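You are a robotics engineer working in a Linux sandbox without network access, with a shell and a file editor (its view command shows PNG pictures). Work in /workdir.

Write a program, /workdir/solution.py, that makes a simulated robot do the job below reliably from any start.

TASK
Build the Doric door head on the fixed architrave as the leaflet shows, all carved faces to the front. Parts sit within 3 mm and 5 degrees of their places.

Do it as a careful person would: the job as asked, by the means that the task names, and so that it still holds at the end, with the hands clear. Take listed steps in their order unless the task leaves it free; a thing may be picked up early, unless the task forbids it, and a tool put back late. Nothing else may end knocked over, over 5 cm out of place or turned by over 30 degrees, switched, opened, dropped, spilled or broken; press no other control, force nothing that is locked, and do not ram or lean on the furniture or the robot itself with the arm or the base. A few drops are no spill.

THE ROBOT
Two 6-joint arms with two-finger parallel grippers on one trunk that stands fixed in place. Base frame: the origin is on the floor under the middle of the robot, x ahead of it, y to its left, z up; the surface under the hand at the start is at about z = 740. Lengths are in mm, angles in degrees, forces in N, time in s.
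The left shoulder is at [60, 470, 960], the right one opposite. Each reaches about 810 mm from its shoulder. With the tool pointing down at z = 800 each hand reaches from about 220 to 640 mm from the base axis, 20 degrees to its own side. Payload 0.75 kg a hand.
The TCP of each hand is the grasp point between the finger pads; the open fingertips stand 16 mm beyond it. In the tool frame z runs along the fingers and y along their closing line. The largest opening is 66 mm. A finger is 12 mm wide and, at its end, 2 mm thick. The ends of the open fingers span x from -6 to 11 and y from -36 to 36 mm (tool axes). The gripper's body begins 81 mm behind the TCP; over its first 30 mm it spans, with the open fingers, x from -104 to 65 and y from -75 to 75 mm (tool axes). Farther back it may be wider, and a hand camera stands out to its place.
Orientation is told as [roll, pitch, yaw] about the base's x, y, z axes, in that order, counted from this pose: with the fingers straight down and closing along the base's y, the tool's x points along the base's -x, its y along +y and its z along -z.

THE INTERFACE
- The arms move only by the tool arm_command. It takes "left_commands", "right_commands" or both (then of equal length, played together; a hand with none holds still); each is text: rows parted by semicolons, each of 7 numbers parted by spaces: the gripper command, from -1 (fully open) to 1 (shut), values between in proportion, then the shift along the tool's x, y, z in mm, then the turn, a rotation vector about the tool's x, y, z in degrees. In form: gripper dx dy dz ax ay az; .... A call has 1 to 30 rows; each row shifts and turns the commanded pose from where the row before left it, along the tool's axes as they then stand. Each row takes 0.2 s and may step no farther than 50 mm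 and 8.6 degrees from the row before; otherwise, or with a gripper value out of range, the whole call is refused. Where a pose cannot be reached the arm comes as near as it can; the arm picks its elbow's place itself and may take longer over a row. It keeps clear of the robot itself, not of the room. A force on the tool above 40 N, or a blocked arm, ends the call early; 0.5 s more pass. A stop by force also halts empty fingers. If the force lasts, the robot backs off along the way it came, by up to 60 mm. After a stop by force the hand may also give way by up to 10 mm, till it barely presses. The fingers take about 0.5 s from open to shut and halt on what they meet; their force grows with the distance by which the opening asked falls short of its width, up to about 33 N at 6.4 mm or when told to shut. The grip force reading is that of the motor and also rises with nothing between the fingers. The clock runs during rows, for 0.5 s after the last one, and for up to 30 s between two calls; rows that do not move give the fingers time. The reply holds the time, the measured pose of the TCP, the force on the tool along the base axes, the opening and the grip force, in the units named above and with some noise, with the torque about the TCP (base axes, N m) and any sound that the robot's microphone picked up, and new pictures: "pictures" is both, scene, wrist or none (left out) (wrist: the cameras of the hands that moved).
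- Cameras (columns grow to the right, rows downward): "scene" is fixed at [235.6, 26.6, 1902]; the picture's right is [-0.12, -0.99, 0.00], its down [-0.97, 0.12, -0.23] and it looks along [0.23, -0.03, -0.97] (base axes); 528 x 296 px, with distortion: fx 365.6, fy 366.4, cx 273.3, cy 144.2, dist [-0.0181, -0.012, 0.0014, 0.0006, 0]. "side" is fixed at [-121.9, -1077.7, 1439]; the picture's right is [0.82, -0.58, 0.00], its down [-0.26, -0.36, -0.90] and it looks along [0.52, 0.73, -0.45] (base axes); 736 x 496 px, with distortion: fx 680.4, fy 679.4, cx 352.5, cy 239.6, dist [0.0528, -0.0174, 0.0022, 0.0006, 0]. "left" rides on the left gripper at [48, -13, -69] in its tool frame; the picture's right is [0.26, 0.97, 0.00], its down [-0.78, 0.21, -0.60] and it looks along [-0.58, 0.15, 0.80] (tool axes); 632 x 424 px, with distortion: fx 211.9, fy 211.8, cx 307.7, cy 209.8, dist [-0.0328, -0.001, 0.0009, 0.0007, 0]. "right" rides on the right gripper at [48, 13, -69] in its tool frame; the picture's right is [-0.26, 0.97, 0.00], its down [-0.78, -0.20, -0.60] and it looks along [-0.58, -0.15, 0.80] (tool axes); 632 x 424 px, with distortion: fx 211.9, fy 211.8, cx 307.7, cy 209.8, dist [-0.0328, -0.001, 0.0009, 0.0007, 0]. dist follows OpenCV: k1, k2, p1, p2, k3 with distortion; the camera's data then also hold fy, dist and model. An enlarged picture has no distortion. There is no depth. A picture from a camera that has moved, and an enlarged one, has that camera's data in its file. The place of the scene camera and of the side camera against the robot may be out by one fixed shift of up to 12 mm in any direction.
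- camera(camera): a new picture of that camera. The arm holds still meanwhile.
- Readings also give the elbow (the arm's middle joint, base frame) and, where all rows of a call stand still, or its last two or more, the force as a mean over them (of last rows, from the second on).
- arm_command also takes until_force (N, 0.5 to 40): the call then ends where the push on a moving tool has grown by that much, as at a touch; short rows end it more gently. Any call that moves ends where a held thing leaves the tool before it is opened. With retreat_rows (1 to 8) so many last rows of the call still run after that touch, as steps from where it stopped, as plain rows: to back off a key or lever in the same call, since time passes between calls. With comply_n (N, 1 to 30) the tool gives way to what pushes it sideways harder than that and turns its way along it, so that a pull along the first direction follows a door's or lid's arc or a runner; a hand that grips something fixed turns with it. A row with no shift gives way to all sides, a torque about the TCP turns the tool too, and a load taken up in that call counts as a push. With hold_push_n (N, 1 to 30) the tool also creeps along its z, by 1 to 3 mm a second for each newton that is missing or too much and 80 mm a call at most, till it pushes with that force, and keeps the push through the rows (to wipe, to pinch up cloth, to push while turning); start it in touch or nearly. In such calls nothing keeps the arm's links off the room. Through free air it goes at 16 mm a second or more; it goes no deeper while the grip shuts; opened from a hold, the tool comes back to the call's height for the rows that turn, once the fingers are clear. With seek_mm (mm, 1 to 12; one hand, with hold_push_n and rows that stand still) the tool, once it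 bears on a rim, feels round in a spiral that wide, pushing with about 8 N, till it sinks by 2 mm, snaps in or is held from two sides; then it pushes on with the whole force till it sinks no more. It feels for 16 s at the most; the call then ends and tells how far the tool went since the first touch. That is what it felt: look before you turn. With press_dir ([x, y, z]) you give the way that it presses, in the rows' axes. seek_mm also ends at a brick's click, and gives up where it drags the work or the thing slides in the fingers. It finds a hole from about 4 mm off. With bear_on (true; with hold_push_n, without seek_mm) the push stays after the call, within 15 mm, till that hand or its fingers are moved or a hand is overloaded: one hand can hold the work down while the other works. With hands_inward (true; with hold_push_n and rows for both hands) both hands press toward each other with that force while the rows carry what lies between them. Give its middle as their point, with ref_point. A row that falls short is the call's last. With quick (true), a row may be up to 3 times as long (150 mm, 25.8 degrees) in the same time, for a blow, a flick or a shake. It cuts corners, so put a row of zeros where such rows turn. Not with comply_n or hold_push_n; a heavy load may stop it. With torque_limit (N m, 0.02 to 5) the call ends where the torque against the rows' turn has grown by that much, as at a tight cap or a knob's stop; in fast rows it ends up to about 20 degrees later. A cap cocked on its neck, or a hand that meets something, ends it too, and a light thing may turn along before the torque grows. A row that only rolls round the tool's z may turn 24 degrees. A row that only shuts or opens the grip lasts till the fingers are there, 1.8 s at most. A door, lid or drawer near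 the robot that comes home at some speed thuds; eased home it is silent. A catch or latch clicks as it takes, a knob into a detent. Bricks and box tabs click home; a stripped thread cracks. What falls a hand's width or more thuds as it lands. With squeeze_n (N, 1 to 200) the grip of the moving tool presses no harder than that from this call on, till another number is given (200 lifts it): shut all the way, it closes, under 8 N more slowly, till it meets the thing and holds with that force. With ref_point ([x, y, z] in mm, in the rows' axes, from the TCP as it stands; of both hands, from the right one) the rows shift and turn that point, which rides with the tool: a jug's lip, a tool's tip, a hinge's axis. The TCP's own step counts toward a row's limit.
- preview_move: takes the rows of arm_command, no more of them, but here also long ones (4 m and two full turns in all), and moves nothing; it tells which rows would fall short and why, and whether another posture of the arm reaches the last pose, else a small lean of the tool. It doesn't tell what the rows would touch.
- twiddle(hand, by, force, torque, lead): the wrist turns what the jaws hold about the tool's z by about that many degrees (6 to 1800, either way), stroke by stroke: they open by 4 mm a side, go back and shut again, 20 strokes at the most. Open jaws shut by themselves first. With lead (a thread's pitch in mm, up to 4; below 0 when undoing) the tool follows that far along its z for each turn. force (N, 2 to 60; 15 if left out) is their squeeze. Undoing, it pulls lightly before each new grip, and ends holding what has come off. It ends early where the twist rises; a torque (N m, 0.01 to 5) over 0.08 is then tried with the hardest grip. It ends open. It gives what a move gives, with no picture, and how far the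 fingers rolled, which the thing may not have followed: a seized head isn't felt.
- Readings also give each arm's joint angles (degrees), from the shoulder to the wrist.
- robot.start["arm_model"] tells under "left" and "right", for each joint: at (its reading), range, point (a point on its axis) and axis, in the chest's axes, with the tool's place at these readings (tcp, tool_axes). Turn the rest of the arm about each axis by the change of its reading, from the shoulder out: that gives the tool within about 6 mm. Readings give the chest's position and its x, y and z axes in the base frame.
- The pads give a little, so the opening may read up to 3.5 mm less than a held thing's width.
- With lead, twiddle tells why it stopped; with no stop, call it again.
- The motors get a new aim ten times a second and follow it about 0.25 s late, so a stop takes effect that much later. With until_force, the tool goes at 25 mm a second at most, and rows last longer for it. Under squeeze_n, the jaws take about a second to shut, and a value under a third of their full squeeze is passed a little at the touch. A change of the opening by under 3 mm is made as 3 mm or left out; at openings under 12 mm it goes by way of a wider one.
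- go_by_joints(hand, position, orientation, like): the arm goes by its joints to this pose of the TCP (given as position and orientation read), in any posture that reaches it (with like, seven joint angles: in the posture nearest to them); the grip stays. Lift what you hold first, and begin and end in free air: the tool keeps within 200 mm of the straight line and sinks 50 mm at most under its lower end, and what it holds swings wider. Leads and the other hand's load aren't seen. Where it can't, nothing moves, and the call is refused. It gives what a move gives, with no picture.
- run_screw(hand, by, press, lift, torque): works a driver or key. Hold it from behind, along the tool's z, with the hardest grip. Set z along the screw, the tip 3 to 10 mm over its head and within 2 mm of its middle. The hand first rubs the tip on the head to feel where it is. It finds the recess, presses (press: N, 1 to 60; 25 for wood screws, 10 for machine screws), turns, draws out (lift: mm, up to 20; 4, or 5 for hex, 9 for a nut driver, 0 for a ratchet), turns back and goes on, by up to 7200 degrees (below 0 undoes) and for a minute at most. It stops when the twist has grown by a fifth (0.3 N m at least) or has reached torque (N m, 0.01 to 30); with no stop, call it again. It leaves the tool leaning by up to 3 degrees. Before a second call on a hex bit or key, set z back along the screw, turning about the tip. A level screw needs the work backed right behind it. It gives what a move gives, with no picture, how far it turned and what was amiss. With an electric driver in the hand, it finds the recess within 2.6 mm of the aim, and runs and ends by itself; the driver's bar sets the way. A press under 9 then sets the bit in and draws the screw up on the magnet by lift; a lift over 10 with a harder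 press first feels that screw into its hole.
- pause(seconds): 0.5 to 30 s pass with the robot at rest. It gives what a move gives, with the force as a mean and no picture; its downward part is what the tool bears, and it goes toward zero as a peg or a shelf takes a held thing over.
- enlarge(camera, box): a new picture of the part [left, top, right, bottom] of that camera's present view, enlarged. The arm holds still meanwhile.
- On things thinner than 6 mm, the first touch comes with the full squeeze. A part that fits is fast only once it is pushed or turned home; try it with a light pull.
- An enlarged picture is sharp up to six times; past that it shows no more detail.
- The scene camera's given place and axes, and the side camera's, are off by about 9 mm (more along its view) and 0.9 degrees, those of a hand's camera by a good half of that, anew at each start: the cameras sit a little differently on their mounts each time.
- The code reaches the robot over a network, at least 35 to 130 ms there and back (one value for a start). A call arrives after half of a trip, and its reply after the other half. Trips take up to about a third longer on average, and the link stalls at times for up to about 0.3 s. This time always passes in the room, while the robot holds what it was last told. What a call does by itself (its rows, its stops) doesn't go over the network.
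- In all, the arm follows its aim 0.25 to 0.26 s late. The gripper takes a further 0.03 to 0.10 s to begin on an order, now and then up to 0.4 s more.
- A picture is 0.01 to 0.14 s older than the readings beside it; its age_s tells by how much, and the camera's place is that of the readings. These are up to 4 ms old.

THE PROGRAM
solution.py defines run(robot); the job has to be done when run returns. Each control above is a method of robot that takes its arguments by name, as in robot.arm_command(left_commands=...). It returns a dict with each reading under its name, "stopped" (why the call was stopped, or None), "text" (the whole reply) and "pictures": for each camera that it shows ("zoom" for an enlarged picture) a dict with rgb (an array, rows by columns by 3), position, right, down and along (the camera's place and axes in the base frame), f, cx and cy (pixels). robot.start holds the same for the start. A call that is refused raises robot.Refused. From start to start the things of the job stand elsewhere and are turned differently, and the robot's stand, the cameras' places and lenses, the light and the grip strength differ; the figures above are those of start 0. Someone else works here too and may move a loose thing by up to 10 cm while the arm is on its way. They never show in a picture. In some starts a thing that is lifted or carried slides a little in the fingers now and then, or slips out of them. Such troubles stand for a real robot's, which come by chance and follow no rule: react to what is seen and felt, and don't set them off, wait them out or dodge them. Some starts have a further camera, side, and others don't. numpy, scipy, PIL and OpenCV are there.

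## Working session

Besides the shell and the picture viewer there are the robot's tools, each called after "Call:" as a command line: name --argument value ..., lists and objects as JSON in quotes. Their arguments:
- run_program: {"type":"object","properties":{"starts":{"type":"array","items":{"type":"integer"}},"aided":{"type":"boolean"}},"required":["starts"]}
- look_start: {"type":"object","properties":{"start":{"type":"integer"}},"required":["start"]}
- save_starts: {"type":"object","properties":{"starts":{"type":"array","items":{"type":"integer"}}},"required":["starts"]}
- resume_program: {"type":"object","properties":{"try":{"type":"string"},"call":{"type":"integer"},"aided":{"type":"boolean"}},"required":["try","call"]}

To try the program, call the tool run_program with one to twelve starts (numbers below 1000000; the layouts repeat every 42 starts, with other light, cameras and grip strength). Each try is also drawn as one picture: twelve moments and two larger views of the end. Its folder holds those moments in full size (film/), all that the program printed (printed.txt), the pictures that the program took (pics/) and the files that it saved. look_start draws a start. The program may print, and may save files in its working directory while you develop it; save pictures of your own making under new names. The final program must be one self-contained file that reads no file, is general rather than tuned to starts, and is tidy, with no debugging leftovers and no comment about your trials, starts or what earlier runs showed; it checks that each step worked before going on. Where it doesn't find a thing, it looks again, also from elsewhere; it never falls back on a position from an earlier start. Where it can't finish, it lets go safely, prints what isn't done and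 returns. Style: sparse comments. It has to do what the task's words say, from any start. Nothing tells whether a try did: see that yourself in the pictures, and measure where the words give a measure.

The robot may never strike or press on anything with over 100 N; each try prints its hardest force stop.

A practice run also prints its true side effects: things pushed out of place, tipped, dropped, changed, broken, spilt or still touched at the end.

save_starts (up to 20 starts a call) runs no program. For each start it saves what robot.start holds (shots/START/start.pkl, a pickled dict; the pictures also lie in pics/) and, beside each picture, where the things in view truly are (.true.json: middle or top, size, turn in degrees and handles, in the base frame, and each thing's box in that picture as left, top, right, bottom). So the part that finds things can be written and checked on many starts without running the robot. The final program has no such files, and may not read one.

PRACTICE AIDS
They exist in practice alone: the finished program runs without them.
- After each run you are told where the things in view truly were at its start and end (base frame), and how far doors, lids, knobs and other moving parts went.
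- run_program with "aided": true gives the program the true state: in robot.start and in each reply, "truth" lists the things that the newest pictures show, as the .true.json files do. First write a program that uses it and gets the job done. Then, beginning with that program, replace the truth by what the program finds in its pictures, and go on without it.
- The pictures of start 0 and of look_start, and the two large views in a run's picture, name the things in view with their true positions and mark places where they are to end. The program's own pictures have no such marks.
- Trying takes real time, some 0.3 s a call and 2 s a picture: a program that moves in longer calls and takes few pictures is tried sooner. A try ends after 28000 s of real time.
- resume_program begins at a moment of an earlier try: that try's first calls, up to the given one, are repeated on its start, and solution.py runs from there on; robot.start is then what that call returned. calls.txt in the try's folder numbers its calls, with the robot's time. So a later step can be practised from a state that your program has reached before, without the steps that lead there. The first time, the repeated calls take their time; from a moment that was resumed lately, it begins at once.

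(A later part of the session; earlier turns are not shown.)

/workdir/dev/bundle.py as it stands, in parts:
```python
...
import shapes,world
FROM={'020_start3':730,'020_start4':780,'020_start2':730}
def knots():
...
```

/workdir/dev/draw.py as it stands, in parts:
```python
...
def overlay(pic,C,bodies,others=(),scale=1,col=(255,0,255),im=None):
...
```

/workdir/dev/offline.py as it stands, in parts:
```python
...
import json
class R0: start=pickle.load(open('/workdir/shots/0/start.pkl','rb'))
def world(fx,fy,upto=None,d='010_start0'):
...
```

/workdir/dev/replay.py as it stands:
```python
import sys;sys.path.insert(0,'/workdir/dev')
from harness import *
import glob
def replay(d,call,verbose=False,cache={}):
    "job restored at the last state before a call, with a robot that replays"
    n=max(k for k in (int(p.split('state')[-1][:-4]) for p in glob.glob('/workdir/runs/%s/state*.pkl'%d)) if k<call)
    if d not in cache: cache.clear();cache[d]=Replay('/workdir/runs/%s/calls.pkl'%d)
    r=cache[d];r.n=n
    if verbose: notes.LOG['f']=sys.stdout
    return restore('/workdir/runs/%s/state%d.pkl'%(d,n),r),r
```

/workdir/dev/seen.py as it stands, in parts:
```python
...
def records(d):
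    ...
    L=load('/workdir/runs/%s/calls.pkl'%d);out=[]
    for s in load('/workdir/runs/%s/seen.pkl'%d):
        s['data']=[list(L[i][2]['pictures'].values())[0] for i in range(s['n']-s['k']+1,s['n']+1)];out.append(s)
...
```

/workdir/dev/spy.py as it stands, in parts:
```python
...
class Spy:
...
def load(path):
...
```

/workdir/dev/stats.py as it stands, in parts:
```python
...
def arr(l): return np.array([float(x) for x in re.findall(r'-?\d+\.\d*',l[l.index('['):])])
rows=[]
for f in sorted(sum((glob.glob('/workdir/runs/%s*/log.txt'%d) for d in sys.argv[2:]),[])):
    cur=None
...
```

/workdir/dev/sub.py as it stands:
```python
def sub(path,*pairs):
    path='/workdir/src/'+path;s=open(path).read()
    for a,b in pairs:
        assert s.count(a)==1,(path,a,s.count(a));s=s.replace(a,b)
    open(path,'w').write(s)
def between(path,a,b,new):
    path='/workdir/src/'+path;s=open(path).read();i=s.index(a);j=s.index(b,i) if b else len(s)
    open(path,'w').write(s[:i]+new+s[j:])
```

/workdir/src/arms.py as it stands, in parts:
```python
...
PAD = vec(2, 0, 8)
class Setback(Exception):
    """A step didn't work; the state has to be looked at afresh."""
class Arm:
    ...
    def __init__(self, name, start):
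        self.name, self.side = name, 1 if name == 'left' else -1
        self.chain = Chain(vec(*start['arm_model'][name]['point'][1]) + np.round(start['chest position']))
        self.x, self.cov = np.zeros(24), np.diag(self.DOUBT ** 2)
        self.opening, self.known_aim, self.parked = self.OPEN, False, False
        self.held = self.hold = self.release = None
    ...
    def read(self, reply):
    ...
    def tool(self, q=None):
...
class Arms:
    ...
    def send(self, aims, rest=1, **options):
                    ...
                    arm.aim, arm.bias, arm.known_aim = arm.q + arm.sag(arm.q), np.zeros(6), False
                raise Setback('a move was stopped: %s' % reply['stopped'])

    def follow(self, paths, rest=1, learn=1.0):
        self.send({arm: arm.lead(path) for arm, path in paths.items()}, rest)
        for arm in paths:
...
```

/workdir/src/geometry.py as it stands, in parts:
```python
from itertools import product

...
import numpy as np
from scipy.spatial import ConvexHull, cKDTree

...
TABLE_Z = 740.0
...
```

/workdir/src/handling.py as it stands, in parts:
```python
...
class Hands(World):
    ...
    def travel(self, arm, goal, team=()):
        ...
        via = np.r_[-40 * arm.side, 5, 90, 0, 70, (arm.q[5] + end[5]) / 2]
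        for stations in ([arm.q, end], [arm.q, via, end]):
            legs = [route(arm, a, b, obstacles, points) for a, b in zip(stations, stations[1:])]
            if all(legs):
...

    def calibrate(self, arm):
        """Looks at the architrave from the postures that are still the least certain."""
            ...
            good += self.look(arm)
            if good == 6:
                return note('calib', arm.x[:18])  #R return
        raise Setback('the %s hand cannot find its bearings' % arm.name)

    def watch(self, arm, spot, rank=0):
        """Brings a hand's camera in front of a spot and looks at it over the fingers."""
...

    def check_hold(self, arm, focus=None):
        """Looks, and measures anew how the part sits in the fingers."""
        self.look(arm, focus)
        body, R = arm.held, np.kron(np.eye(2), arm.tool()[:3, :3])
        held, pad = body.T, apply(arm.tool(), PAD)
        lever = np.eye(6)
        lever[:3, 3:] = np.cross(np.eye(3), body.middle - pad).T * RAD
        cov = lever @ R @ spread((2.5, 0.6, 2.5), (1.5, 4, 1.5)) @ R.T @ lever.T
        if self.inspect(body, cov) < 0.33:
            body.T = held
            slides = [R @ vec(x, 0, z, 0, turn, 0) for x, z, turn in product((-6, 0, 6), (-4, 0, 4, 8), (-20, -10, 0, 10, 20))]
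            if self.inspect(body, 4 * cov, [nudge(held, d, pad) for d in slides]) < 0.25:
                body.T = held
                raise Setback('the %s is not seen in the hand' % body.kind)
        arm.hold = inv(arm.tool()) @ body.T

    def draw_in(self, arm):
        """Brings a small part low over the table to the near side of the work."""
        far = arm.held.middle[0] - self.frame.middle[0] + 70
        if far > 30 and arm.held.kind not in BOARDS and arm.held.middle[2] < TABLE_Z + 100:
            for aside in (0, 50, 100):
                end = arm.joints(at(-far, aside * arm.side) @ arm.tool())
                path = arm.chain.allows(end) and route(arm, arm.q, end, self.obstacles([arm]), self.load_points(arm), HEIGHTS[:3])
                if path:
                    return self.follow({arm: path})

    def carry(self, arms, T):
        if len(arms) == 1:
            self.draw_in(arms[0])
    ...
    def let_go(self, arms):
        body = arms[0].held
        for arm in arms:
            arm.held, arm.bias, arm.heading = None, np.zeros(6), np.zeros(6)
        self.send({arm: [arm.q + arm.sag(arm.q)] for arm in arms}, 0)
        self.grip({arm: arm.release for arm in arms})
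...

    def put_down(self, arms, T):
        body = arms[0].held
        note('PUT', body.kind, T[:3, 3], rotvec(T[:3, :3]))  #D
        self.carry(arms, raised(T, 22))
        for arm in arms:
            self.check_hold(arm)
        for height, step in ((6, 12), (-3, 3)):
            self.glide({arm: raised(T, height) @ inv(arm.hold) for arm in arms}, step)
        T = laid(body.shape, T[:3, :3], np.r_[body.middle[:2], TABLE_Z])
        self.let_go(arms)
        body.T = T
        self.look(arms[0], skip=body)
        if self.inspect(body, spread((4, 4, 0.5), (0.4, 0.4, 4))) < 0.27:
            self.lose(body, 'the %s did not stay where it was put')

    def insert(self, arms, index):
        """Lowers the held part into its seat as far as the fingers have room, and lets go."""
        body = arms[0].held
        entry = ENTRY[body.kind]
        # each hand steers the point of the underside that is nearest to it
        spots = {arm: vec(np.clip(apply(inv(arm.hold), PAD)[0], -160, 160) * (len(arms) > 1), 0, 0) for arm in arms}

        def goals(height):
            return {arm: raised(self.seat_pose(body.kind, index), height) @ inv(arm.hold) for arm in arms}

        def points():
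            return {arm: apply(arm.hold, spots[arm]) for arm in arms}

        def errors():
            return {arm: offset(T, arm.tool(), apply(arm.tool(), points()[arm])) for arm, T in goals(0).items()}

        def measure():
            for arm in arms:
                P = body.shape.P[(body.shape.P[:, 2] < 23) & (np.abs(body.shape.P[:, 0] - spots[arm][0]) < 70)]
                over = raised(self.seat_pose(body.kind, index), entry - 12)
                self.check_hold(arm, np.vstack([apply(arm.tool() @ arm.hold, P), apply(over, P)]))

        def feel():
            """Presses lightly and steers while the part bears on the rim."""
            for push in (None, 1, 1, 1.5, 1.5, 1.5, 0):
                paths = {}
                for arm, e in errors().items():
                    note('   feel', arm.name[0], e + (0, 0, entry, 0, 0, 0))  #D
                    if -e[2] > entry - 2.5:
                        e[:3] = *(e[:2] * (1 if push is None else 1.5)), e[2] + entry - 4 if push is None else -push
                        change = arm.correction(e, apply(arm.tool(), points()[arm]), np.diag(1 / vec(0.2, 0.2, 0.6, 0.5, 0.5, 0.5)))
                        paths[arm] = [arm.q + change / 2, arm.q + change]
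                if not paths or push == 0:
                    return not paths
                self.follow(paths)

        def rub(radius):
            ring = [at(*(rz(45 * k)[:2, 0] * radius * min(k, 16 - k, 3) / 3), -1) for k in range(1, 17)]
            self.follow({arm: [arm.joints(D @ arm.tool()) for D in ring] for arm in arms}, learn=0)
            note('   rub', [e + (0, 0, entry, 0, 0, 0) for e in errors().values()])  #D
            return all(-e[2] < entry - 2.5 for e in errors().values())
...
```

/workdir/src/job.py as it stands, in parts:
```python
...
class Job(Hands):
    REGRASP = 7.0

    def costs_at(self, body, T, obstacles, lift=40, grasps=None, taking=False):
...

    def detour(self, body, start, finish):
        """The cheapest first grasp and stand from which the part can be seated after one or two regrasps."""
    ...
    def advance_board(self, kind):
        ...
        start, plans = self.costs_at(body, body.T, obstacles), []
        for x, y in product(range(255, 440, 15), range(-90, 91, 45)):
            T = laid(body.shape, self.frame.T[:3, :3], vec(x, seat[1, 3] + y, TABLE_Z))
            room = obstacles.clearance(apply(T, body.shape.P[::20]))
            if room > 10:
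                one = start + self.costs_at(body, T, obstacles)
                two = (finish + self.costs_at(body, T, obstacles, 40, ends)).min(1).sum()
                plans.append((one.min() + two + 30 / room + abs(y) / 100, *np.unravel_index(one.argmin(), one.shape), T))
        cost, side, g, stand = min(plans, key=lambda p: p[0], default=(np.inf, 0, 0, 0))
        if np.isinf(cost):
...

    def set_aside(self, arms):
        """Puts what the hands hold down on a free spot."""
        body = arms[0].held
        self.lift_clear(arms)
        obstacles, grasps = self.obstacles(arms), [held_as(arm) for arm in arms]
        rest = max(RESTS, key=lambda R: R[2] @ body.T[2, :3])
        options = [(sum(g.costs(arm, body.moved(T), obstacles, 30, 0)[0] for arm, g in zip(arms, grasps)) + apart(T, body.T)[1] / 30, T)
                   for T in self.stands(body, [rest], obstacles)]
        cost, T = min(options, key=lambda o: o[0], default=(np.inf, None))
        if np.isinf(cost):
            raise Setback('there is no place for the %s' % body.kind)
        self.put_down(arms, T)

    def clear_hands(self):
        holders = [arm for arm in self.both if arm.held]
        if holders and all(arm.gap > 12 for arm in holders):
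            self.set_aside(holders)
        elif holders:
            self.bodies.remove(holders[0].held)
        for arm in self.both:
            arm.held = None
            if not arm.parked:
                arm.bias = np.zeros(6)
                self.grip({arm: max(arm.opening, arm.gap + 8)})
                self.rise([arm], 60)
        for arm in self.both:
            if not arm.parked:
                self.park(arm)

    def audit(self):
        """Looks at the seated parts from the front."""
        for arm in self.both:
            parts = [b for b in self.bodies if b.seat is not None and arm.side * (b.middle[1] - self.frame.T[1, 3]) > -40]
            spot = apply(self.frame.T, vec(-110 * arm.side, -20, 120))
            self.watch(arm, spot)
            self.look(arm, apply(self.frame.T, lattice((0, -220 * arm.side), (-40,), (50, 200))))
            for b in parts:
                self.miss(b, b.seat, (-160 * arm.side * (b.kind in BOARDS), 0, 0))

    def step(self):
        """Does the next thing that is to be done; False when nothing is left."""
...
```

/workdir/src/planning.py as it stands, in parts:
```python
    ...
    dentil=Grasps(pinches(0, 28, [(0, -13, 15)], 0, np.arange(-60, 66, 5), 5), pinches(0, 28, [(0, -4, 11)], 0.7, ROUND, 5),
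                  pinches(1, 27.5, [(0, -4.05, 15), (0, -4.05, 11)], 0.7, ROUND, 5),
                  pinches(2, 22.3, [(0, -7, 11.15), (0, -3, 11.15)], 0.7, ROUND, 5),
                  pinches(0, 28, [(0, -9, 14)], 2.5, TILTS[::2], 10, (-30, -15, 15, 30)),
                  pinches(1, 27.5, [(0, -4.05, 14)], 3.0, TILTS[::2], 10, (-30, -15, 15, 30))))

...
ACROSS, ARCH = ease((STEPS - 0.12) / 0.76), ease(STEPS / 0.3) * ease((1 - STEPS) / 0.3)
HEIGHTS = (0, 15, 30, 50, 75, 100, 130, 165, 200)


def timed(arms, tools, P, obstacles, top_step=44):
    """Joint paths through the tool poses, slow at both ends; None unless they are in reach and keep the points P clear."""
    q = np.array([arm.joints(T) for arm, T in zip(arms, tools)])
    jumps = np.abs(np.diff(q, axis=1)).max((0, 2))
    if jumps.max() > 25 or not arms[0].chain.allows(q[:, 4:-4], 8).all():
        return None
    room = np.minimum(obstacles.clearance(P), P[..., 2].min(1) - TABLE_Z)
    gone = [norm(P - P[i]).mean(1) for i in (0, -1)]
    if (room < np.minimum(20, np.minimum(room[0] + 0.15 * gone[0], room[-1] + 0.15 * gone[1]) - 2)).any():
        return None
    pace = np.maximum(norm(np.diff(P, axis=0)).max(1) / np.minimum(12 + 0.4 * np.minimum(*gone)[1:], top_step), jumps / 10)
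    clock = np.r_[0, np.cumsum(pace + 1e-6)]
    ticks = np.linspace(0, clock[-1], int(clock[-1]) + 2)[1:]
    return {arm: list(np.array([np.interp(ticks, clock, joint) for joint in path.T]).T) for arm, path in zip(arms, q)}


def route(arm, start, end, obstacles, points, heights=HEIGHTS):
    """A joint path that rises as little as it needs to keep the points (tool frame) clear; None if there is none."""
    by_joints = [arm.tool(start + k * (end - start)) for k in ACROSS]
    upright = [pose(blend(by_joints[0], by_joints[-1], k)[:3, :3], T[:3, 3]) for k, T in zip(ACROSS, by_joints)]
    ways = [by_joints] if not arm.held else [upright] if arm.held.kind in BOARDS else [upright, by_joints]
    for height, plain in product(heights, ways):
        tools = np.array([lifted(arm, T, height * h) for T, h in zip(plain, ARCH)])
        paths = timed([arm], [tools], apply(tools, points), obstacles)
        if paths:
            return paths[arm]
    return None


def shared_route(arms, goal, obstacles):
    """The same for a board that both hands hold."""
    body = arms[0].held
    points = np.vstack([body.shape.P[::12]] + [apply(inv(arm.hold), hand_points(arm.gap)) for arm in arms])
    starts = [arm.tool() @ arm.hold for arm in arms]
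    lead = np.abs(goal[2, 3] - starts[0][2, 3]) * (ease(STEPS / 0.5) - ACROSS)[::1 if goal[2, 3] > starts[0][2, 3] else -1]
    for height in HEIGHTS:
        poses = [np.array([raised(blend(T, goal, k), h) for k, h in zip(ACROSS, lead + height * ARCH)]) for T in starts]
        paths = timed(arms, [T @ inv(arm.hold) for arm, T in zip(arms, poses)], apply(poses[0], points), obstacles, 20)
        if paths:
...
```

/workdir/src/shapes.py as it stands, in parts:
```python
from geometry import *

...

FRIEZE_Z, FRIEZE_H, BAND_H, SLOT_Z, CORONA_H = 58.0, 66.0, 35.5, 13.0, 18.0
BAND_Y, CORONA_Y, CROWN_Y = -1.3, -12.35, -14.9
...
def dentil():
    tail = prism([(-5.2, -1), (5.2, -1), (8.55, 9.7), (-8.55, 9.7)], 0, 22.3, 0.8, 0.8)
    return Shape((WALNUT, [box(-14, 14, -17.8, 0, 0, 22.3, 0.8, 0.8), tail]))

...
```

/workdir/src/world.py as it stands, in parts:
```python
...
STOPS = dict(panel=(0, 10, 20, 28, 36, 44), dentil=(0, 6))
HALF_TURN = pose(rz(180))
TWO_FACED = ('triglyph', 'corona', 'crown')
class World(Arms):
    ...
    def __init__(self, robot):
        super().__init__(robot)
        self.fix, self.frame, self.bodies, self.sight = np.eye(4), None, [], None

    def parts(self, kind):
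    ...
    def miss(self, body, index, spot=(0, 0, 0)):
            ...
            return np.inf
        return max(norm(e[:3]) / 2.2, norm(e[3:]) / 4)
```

```bash
cd /workdir; python - <<'E'
import sys;sys.path.insert(0,'/workdir/dev')
from sub import *
sub('shapes.py',("prism([(-5.2, -1), (5.2, -1), (8.55, 9.7), (-8.55, 9.7)], 0, 22.3, 0.8, 0.8)","prism([(-5.4, -1), (5.4, -1), (8.55, 9.7), (-8.55, 9.7)], 0, 22.3, 0.8, 0.8)"),
    ("box(-14, 14, -17.8, 0, 0, 22.3, 0.8, 0.8)","box(-14.1, 14.1, -18.4, 0, 0, 22.3, 0.8, 0.8)"),
    ("58.0, 66.0, 35.5, 13.0, 18.0","58.0, 66.0, 35.7, 13.2, 18.0"))
sub('planning.py',("pinches(1, 27.5, [(0, -4.05, 15), (0, -4.05, 11)]","pinches(1, 28.1, [(0, -4.35, 15), (0, -4.35, 11)]"),
    ("pinches(1, 27.5, [(0, -4.05, 14)]","pinches(1, 28.1, [(0, -4.35, 14)]"))
between('planning.py',"HEIGHTS = (0, 15","def shared_route",'''HEIGHTS = (0, 15, 30, 50, 75, 100, 130, 165, 200)
BOWS = sorted(product(HEIGHTS, (0, 50, 110)), key=lambda b: b[0] + 1.5 * b[1])


def timed(arms, tools, P, obstacles, margin=1.0):
    """Joint paths through the tool poses, slow at both ends; None unless they are in reach and keep the points P clear."""
    q = np.array([arm.joints(T) for arm, T in zip(arms, tools)])
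    jumps = np.abs(np.diff(q, axis=1)).max((0, 2))
    if jumps.max() > 25 or not arms[0].chain.allows(q[:, 4:-4], 8).all():
        return None
    room = np.minimum(obstacles.clearance(P), P[..., 2].min(1) - TABLE_Z)
    gone = [norm(P - P[i]).mean(1) for i in (0, -1)]
    need = np.minimum(20, np.minimum(room[0] + 0.15 * gone[0], room[-1] + 0.15 * gone[1]) - 2)
    if (room < np.minimum(need, margin * need)).any():
        return None
    # a stretched arm or a board's weight turns speed into readings of force
    top_step = 22 if arms[0].held and arms[0].held.kind in BOARDS else 44
    top_turn = np.clip(0.12 * (q[:, 1:, 2].min(0) - 25), 2.5, 10)
    pace = np.maximum(norm(np.diff(P, axis=0)).max(1) / np.minimum(10 + 0.3 * np.minimum(*gone)[1:], top_step),
                      np.maximum(jumps / 10, np.abs(np.diff(q[..., :3], axis=1)).max((0, 2)) / top_turn))
    clock = np.r_[0, np.cumsum(pace + 1e-6)]
    ticks = np.linspace(0, clock[-1], int(clock[-1]) + 2)[1:]
    return {arm: list(np.array([np.interp(ticks, clock, joint) for joint in path.T]).T) for arm, path in zip(arms, q)}


def route(arm, start, end, obstacles, points, margin=1.0, bows=BOWS):
    """A joint path that bows up and back as little as it needs to keep the points (tool frame) clear; None if there is none."""
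    by_joints = [arm.tool(start + k * (end - start)) for k in ACROSS]
    upright = [pose(blend(by_joints[0], by_joints[-1], k)[:3, :3], T[:3, 3]) for k, T in zip(ACROSS, by_joints)]
    ways = [by_joints] if not arm.held else [upright] if arm.held.kind in BOARDS else [upright, by_joints]
    for (height, back), plain in product(bows, ways):
        tools = np.array([lifted(arm, at(-back * h) @ T, height * h) for T, h in zip(plain, ARCH)])
        paths = timed([arm], [tools], apply(tools, points), obstacles, margin)
        if paths:
            return paths[arm]
    return None


''')
sub('planning.py',("""    for height in HEIGHTS:
        poses""","""    for margin, height in product((1, 0.5), HEIGHTS):
        poses"""),("apply(poses[0], points), obstacles, 20)","apply(poses[0], points), obstacles, margin)"))
sub('handling.py',("""        for stations in ([arm.q, end], [arm.q, via, end]):
            legs = [route(arm, a, b, obstacles, points) for a, b in zip(stations, stations[1:])]""",
"""        for margin, stations in ((1, [arm.q, end]), (0.7, [arm.q, end]), (0.7, [arm.q, via, end]), (0.35, [arm.q, end]), (0.35, [arm.q, via, end])):
            legs = [route(arm, a, b, obstacles, points, margin) for a, b in zip(stations, stations[1:])]"""),
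("self.load_points(arm), HEIGHTS[:3])","self.load_points(arm), 1, BOWS[:3])"))
E
cat > /tmp/a.py <<'E'
from replay import *
import handling,planning
orig=handling.Hands.travel
def follow(self,paths,*a,**k):
    if self.robot.n>=CALL: 
        for arm,p in paths.items(): print('   path',len(p),np.array([arm.tool(q)[:3,3] for q in p[::len(p)//5]]).round().tolist(),time.time()-t0)
        raise Setback('ok')
    return Arms.follow(self,paths,*a,**k)
Job.follow=follow
for d,c in (('2',282),('2',520),('2',574),('3',603),('3',303)):
    J,r=replay('020_start'+d,c);print(d,c,r.n);CALL=c;t0=time.time()
    try: J.step()
    except Exception as e: print('  ',r.n,repr(e))
E
PYTHONPATH=$PYTHONPATH:/workdir/dev python /tmp/a.py 2>&1 | cut -c1-250
```

```text
2 282 274
   path 48 [[608.0, 170.0, 806.0], [578.0, 125.0, 953.0], [503.0, 38.0, 953.0], [417.0, -35.0, 955.0], [320.0, -93.0, 960.0], [269.0, -115.0, 823.0]] 1.7428267002105713
   282 Setback('ok')
2 520 519
   path 17 [[504.0, -193.0, 929.0], [439.0, -197.0, 925.0], [429.0, -252.0, 878.0], [437.0, -321.0, 832.0], [480.0, -374.0, 804.0], [533.0, -377.0, 803.0]] 0.31821417808532715
   520 Setback('ok')
2 574 566
   path 15 [[461.0, -142.0, 794.0], [391.0, -137.0, 803.0], [412.0, -101.0, 867.0], [425.0, -50.0, 934.0], [488.0, -44.0, 939.0]] 0.8259015083312988
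   574 Setback('ok')
3 603 602
   path 13 [[506.0, 49.0, 929.0], [475.0, 52.0, 920.0], [462.0, 67.0, 885.0], [452.0, 81.0, 848.0], [441.0, 89.0, 822.0], [454.0, 94.0, 802.0], [479.0, 94.0, 801.0]] 0.17849302291870117
   603 Setback('ok')
3 303 296
   path 48 [[693.0, 213.0, 805.0], [653.0, 162.0, 949.0], [555.0, 74.0, 950.0], [444.0, 12.0, 955.0], [327.0, -19.0, 962.0], [269.0, -21.0, 824.0]] 0.9128127098083496
   303 Setback('ok')
```

```bash
cd /workdir; python - <<'E'
import sys;sys.path.insert(0,'/workdir/dev')
from sub import *
sub('arms.py',("""                raise Setback('a move was stopped: %s' % reply['stopped'])
""","""                raise Setback('a move was stopped: %s' % reply['stopped'])
            if any(arm.held and arm.gap < 12 for arm in paths):
                raise Setback('a part has slipped out')
"""))
between('handling.py',"    def check_hold(self","    def draw_in",'''    def check_hold(self, arm, focus=None):
        """Looks, and measures anew how the part sits in the fingers; False if it isn't seen there."""
        self.look(arm, focus)
        body, R = arm.held, np.kron(np.eye(2), arm.tool()[:3, :3])
        held, pad = body.T, apply(arm.tool(), PAD)
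        lever = np.eye(6)
        lever[:3, 3:] = np.cross(np.eye(3), body.middle - pad).T * RAD
        cov = lever @ R @ spread((2.5, 0.6, 2.5), (1.5, 4, 1.5)) @ R.T @ lever.T
        score = self.inspect(body, cov)
        if score < 0.33:
            near, body.T = body.T, held
            slides = [R @ vec(x, 0, z, 0, turn, 0) for x, z, turn in product((-6, 0, 6), (-4, 0, 4, 8), (-20, -10, 0, 10, 20))]
            if self.inspect(body, 4 * cov, [nudge(held, d, pad) for d in slides]) < max(1.5 * score, 0.28):
                body.T = near
                if score < 0.2:
                    return False
        arm.hold = inv(arm.tool()) @ body.T
        return True

    def check_holds(self, arms, focus=None):
        for arm in arms:
            if not self.check_hold(arm, focus and focus[arm]):
                raise Setback('the %s is not seen in the hand' % arm.held.kind)
        along = (inv(arms[0].tool() @ arms[0].hold) @ arms[-1].tool() @ arms[-1].hold)[0, 3] / 2
        for arm, shift in zip(arms, (along, -along)):
            arm.hold = arm.hold @ at(shift)

''')
between('handling.py',"    def put_down(self","    def insert",'''    def put_down(self, arms, T):
        body = arms[0].held
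        note('PUT', body.kind, T[:3, 3], rotvec(T[:3, :3]))  #D
        self.carry(arms, raised(T, 22))
        for arm in arms:
            self.check_hold(arm)
        tips = min(apply(T @ inv(arm.hold), hand_points(arm.gap))[:, 2].min() for arm in arms)
        for height, step in ((6, 12), (-3, 3)):
            self.glide({arm: raised(T, height + max(TABLE_Z + 2 - tips, 0)) @ inv(arm.hold) for arm in arms}, step)
        T = laid(body.shape, T[:3, :3], np.r_[body.middle[:2], TABLE_Z])
        self.let_go(arms)
        body.T = T
        self.look(arms[0], skip=body)
        if self.inspect(body, spread((4, 4, 0.5), (0.4, 0.4, 4))) < 0.27:
            self.lose(body, 'the %s did not stay where it was put')

''')
between('handling.py',"    def insert(self",None,'''    def insert(self, arms, index):
        """Lowers the held part into its seat as far as the fingers have room, and lets go."""
        body = arms[0].held
        entry = ENTRY[body.kind]
        # each hand steers the point of the underside that is nearest to it
        spots = {arm: vec(np.clip(apply(inv(arm.hold), PAD)[0], -160, 160) * (len(arms) > 1), 0, 0) for arm in arms}

        def goals(height):
            return {arm: self.seat_pose(body.kind, index) @ at(0, AIM_Y[len(arms)], height) @ inv(arm.hold) for arm in arms}

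        def points():
            return {arm: apply(arm.hold, spots[arm]) for arm in arms}

        def errors():
            return {arm: offset(T, arm.tool(), apply(arm.tool(), points()[arm])) for arm, T in goals(0).items()}

        def measure():
            over = raised(self.seat_pose(body.kind, index), entry - 12)
            feet = {arm: body.shape.P[(body.shape.P[:, 2] < 23) & (np.abs(body.shape.P[:, 0] - spots[arm][0]) < 70)] for arm in arms}
            self.check_holds(arms, {arm: np.vstack([apply(arm.tool() @ arm.hold, P), apply(over, P)]) for arm, P in feet.items()})

        def feel():
            """Presses lightly and steers while the part bears on the rim."""
            for push in (None, 1, 1, 1.5, 1.5, 1.5, 0):
                paths = {}
                for arm, e in errors().items():
                    note('   feel', arm.name[0], e + (0, 0, entry, 0, 0, 0))  #D
                    if -e[2] > entry - 2.5:
                        e[:3] = *(e[:2] * (1 if push is None else 1.5)), e[2] + entry - 4 if push is None else -push
                        change = arm.correction(e, apply(arm.tool(), points()[arm]), np.diag(1 / vec(0.2, 0.2, 0.6, 0.5, 0.5, 0.5)))
                        paths[arm] = [arm.q + change / 2, arm.q + change]
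                if not paths or push == 0:
                    return not paths
                self.follow(paths)

        def rub(radius):
            ring = [at(*(rz(45 * k)[:2, 0] * radius * min(k, 16 - k, 3) / 3), -1) for k in range(1, 17)]
            self.follow({arm: [arm.joints(D @ arm.tool()) for D in ring] for arm in arms}, learn=0)
            note('   rub', [e + (0, 0, entry, 0, 0, 0) for e in errors().values()])  #D
            return all(-e[2] < entry - 2.5 for e in errors().values())

        def is_in():
            measure()
            note('   in', [e + (0, 0, entry, 0, 0, 0) for e in errors().values()])  #D
            return all(norm(e[:2]) < 4 and -e[2] < entry - 1.2 and norm(e[3:]) < 5 for e in errors().values())

        def lowest():
            seat, obstacles = self.seat_pose(body.kind, index), self.obstacles(arms)
            for stop, least in product(STOPS.get(body.kind, (0,)), (1.1 if body.kind == 'panel' else -0.5,)):
                if all(np.isfinite(held_as(arm).costs(arm, body.moved(raised(seat, stop + 3 * (stop == 0))), obstacles, least=least)[0]) for arm in arms):
                    return stop
            raise Setback('the %s cannot be seated as it is held' % body.kind)

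        def lower(stop):
            """False if nothing bears the part where its seat should."""
            for extra in (3, 6, 10, 14):
                self.glide(goals(stop - extra + 3 * (stop > 0)), 5, learn=0)
                note('   down', list(errors().values()))  #D
                if all(-e[2] < stop + (3 if stop else 1.2) for e in errors().values()):
                    break
                if extra > 3:
                    rub(1.5)
            return all(e[2] < 4.5 for e in errors().values())

        measure()
        for attempt in range(5):
            stop = lowest()
            note('INSERT', body.kind, index, stop)  #D
            self.glide(goals(entry + 5), 6)
            self.settle(goals(entry + 5), (1, 1, 3), 1.0, np.eye(3), points(), 2)
            measure()
            self.settle(goals(entry + 4), (0.5, 0.5, 2.5), 0.7, np.eye(3), points(), 3)
            if (feel() or rub(2 + 0.5 * attempt)) and is_in() and lower(stop):
                break
            for arm in arms:
                arm.bias = np.zeros(6)
            self.rise(arms, max(entry + 7 + e[2] for e in errors().values()))
        else:
            raise Setback('the %s does not go in' % body.kind)
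        self.let_go(arms)
        misses = []
        for arm in arms:
            self.look(arm, skip=body)
            misses.append(self.miss(body, index, spots[arm]))
        if max(misses) > 1:
            self.confirm(body, index, spots)
        body.seat = index

    def confirm(self, body, index, spots):
        """Looks from the front whether a part sits in its seat; if it doesn't, it counts as loose."""
        body.seat = None
        for rank in range(2):
            misses = []
            for arm, spot in spots.items():
                target = apply(self.seat_pose(body.kind, index), spot + body.shape.middle)
                self.watch(arm, target, rank)
                self.look(arm, target + lattice((0,), (-60, 60), (-50, 70)), body)
                misses.append(self.miss(body, index, spot))
            if max(misses) < 1 + 0.12 * self.reseated[body.kind, index]:
                body.seat = index
                return
        if np.isinf(min(misses)):
            self.lose(body, 'the %s is not seen in its seat')
        self.reseated[body.kind, index] = min(self.reseated[body.kind, index] + 1, 2)
        raise Setback('the %s is not seated' % body.kind)
''')
sub('world.py',("HALF_TURN =","AIM_Y = {1: -0.4, 2: 0.0}\nHALF_TURN ="),
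 ("self.fix, self.frame, self.bodies, self.sight = np.eye(4), None, [], None","self.fix, self.frame, self.bodies, self.sight = np.eye(4), None, [], None\n        self.reseated, self.audited = Counter(), set()"),
 ("max(norm(e[:3]) / 2.2, norm(e[3:]) / 4)","max(norm(e[:3]) / 2.3, norm(e[3:]) / 4.3)"))
sub('geometry.py',("from itertools import product","from collections import Counter\nfrom itertools import product"))
sub('job.py',("""            for arm in arms:
                self.check_hold(arm)
""","""            self.check_holds(arms)
"""))
between('job.py',"    def set_aside(self",None,'''    def set_aside(self, arms):
        """Puts what the hands hold down on a free spot."""
        body = arms[0].held
        self.lift_clear(arms)
        obstacles, grasps = self.obstacles(arms), [held_as(arm) for arm in arms]
        stands = list(self.stands(body, [max(RESTS, key=lambda R: R[2] @ body.T[2, :3])], obstacles))
        if body.kind in BOARDS:
            stands += list(self.stages(body, obstacles))
        for drop in (0, 8, 20):
            costs = [sum(g.costs(arm, body.moved(raised(T, drop)), obstacles, 30, 0)[0] for arm, g in zip(arms, grasps))
                     + apart(T, body.T)[1] / 30 + apart(T, body.T)[0] / 200 for T in stands]
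            if np.isfinite(costs).any():
                return self.put_down(arms, stands[np.argmin(costs)])
        raise Setback('there is no place for the %s' % body.kind)

    def clear_hands(self):
        for arm in self.both:
            if arm.held and arm.gap < 12:
                body, arm.held = arm.held, None
                if not any(other.held for other in self.both):
                    self.bodies.remove(body)
                self.withdraw(arm)
        holders = [arm for arm in self.both if arm.held]
        if holders:
            self.set_aside(holders)
        for arm in self.both:
            if not arm.parked:
                self.withdraw(arm)
        for arm in self.both:
            if not arm.parked:
                self.park(arm)

    def audit(self, kind):
        """Looks over the seated parts of a kind from the front before they are covered."""
        for arm in self.both:
            parts = [b for b in self.parts(kind) if arm.side * (b.middle[1] - self.frame.T[1, 3] - 5) > 0]
            middles = np.array([b.middle for b in parts])
            self.watch(arm, middles.mean(0))
            self.look(arm, np.vstack([middles + (0, s * 50, s * 50) for s in (-1, 1)]))
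            for b in [b for b in parts if self.miss(b, b.seat) > 1 + 0.12 * self.reseated[kind, b.seat]]:
                self.confirm(b, b.seat, {arm: np.zeros(3)})
        self.audited.add(kind)

    def undone(self):
        return {kind: n - sum(b.seat is not None for b in self.parts(kind)) for kind, n in COUNTS.items()}

    def step(self):
        """Does the next thing that is to be done."""
        kind = next(k for k, n in self.undone().items() if n)
        covered = dict(band='panel', corona='dentil').get(kind)
        if covered and covered not in self.audited:
            return self.audit(covered)
        if not self.all_in_place():
            raise Setback('a part has been moved')
        if not any(b.seat is None for b in self.parts(kind)):
            raise Setback('a %s is missing' % kind)
        if kind in BOARDS:
            self.advance_board(kind)
        elif kind == 'dentil' or not self.make_room():
            self.advance(kind)

    def prepare(self):
        for arm in self.both:
            self.park(arm)
        if not self.frame:
            self.first_survey()
        for arm in self.both:
            if not arm.calibrated:
                self.calibrate(arm)

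    def work(self):
        """Goes on until all is seated, or until many steps in a row have seated nothing."""
        fewest, idle, trouble = sum(COUNTS.values()), 0, False
        while fewest and idle < self.PATIENCE:
            try:
                if not all(arm.calibrated for arm in self.both):
                    self.prepare()
                elif trouble:
                    self.clear_hands()
                    self.survey()
                trouble = False
                keep('state', self)  #D
                self.step()
            except (Setback, ValueError, self.robot.Refused) as setback:
                keep('setback', setback)  #D
                print('Setback:', setback)
                trouble = True
            left = sum(self.undone().values())
            fewest, idle = min(left, fewest), idle + 1 if left >= fewest else 0

    def finish(self):
        """Takes the hands clear and tells what is left to do."""
        for _ in range(3):
            try:
                self.clear_hands()
                break
            except (Setback, ValueError, self.robot.Refused) as setback:
                print('Setback:', setback)
        left = ', '.join('%d x %s' % (n, kind) for kind, n in self.undone().items() if n)
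        print('Not seated: ' + left if left else 'The door head is built.')


def run(robot):
    job = Job(robot)
    job.work()
    job.finish()
''')
sub('job.py',("    REGRASP = 7.0\n","    REGRASP, PATIENCE = 7.0, 24\n"),
("""    def detour(self""","""    def stages(self, body, obstacles):
        \"\"\"Free places for a board in front of the work and in line with it.\"\"\"
        for x, y in product(range(255, 440, 15), range(-90, 91, 45)):
            T = laid(body.shape, self.frame.T[:3, :3], vec(x, self.frame.T[1, 3] + y, TABLE_Z))
            if obstacles.clearance(apply(T, body.shape.P[::20])) > 10:
                yield T

    def detour(self"""),
("""        for x, y in product(range(255, 440, 15), range(-90, 91, 45)):
            T = laid(body.shape, self.frame.T[:3, :3], vec(x, seat[1, 3] + y, TABLE_Z))
            room = obstacles.clearance(apply(T, body.shape.P[::20]))
            if room > 10:
                one = start + self.costs_at(body, T, obstacles)
                two = (finish + self.costs_at(body, T, obstacles, 40, ends)).min(1).sum()
                plans.append((one.min() + two + 30 / room + abs(y) / 100, *np.unravel_index(one.argmin(), one.shape), T))
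""","""        for T in self.stages(body, obstacles):
            one = start + self.costs_at(body, T, obstacles)
            two = (finish + self.costs_at(body, T, obstacles, 40, ends)).min(1).sum()
            tight = 30 / obstacles.clearance(apply(T, body.shape.P[::20])) + abs(T[1, 3] - seat[1, 3]) / 100
            plans.append((one.min() + two + tight, *np.unravel_index(one.argmin(), one.shape), T))
"""))
sub('handling.py',("""    def calibrate(self, arm):""","""    def withdraw(self, arm):
        arm.bias = np.zeros(6)
        self.grip({arm: max(arm.opening, arm.gap + 8)})
        self.rise([arm], 60)

    def calibrate(self, arm):"""),
("""            if good == 6:
                return note('calib', arm.x[:18])  #R return
""","""            if good == 6:
                arm.calibrated = True
                note('calib', arm.x[:18])  #D
                return
"""))
sub('arms.py',("self.opening, self.known_aim, self.parked = self.OPEN, False, False","self.opening, self.known_aim, self.parked, self.calibrated = self.OPEN, False, False, False"))
E
cat > dev/harness.py <<'E'
import sys,os,time,traceback;sys.path.insert(0,'/workdir/dev')
from spy import *
import notes
from job import *
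from draw import overlay
class Stop(Exception): pass
def start(robot,spy=True,base=0,until=None,limit=99):
    r=Spy(robot) if spy else robot;notes.LOG['f']=open('log.txt','w');n=[0];f=open('seen.pkl','wb')
    def keep(tag,pics,C=None,bodies=None,extra=None):
        if tag=='state':
            save(pics,r,base)
            if until and until(pics): raise Stop
            return
        if tag=='setback':
            note('SETBACK',r.n+base,str(pics).replace('a move was stopped: stopped ','')[:110]);n[0]+=1
            if not isinstance(pics,Setback): note(traceback.format_exc())
            if n[0]>=limit: raise Stop
            return
        if tag=='survey': cv2.imwrite('survey%d.jpg'%r.n,overlay(pics,C,bodies)[...,::-1]);return
        d=dict(tag=tag,n=r.n,k=len(pics),C=C,bodies=[(b.kind,b.T.copy(),b.seat) for b in bodies])
        if tag=='look': d.update(arm=extra.name,tool=extra.tool(),gap=extra.gap,q=extra.q,x=extra.x,held=bodies.index(extra.held) if extra.held else None);notes.note('   #',r.n)
        pickle.dump(d,f);f.flush()
    notes.LOG['keep']=keep
    return r
def save(J,r,base=0):
    J.robot=None;s=J.__dict__.pop('sight',None);pickle.dump(J,open('state%d.pkl'%(r.n+base),'wb'));J.robot=r;J.sight=s;note('SAVED',r.n+base,'t',r.t,'real',r.real,'cpu',time.process_time())
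def restore(path,r):
    J=pickle.load(open(path,'rb'));J.robot=r
    for b in J.bodies: b.shape=SHAPES[b.kind]
    for k,v in Job(r if 'arm_model' in r.start else R0).__dict__.items(): J.__dict__.setdefault(k,v)
    for a in J.both: a.calibrated=True
    return J
class R0: start=pickle.load(open('/workdir/shots/0/start.pkl','rb'))
def drive(robot,state=None,limit=14,until=None,before=None):
    base=int(state.split('state')[-1][:-4]) if state else 0;r=start(robot,True,base,until,limit)
    J=restore('/workdir/runs/'+state,r) if state else Job(r)
    try:
        if before: before(J)
        J.work();J.finish();note('DONE',J.undone())
    except Stop: note('DONE stopped')
    except Exception: note(traceback.format_exc())
    save(J,r,base)
E
cat > dev/build.py <<'E'
import re
out,imports=[],[]
for m in 'geometry shapes vision arms overhead planning world handling job'.split():
    lines=[]
    for l in open('/workdir/src/%s.py'%m).read().split('\n'):
        if l.endswith('#D') or re.match(r'from \w+ import \*',l): continue
        if m!='geometry' and re.match(r'(from|import) ',l): imports.append(l);continue
        lines.append(l)
    out.append('\n'.join(lines).strip('\n'))
s='\n\n\n'.join(out)+'\n'
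s=s.replace('from scipy.spatial import','\n'.join(imports+['from scipy.spatial import']),1)
s=open('/workdir/src/header.txt').read()+s
open('/workdir/solution.py','w').write(s);compile(s,'solution.py','exec');print(s.count('\n'),'lines')
assert 'note(' not in s.replace('denote','') and 'keep(' not in s
E
cat > src/header.txt <<'E'
"""Builds the Doric door head.

The parts are found in the scene camera's pictures. Each hand's camera is fitted to models of the parts, which
calibrates that arm, measures how a part sits in the fingers, steers it into its seat and checks it there.
"""
E
python dev/build.py; python -m pyflakes solution.py 2>&1 | head; cat > solution.py <<'E'
import sys;sys.path.insert(0,'/workdir/dev')
from harness import *
def run(robot): drive(robot)
E
python -c "import solution"; rm -rf runs/00* runs/01[0-9]_start*/pics runs/01[1-9]*/calls.pkl; du -sh runs
```

```text
python3.13: No module named pyflakes
2.3G	runs
Traceback (most recent call last):
  File "/workdir/dev/build.py", line 13, in <module>
    open('/workdir/solution.py','w').write(s);compile(s,'solution.py','exec');print(s.count('\n'),'lines')
                                              ~~~~~~~^^^^^^^^^^^^^^^^^^^^^^^^
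  File "solution.py", line 1261
    note('  look', arm.name[0], 'blur', blur, 'score', fit.score, int(sum(fit.count.values())), offset(fit.C, C, C[:3, 3]),
        ^
SyntaxError: '(' was never closed
```

```bash
cd /workdir; sed -i "s/offset(fit.C, C, C\[:3, 3\]),$/offset(fit.C, C, C[:3, 3]),  #D/" src/world.py; python dev/build.py; cat > dev/drv.sh <<'E'
#!/bin/bash
# writes a dev driver; argument: extra arguments of drive
printf "import sys;sys.path.insert(0,'/workdir/dev')\nfrom harness import *\ndef run(robot): drive(robot$1)\n" > /workdir/solution.py
E
cat > dev/b.sh <<'E'
#!/bin/bash
bash /workdir/dev/brief.sh "$@" | sed -E 's/s{3,}/S/g; s/f{3,}/F/g; s/ t[0-9]+ / /; s/-0\. /0 /g; s/ 0\. / 0 /g' | cut -c1-230
E
bash dev/drv.sh; python -c "import solution"
```

```text
1807 lines
```

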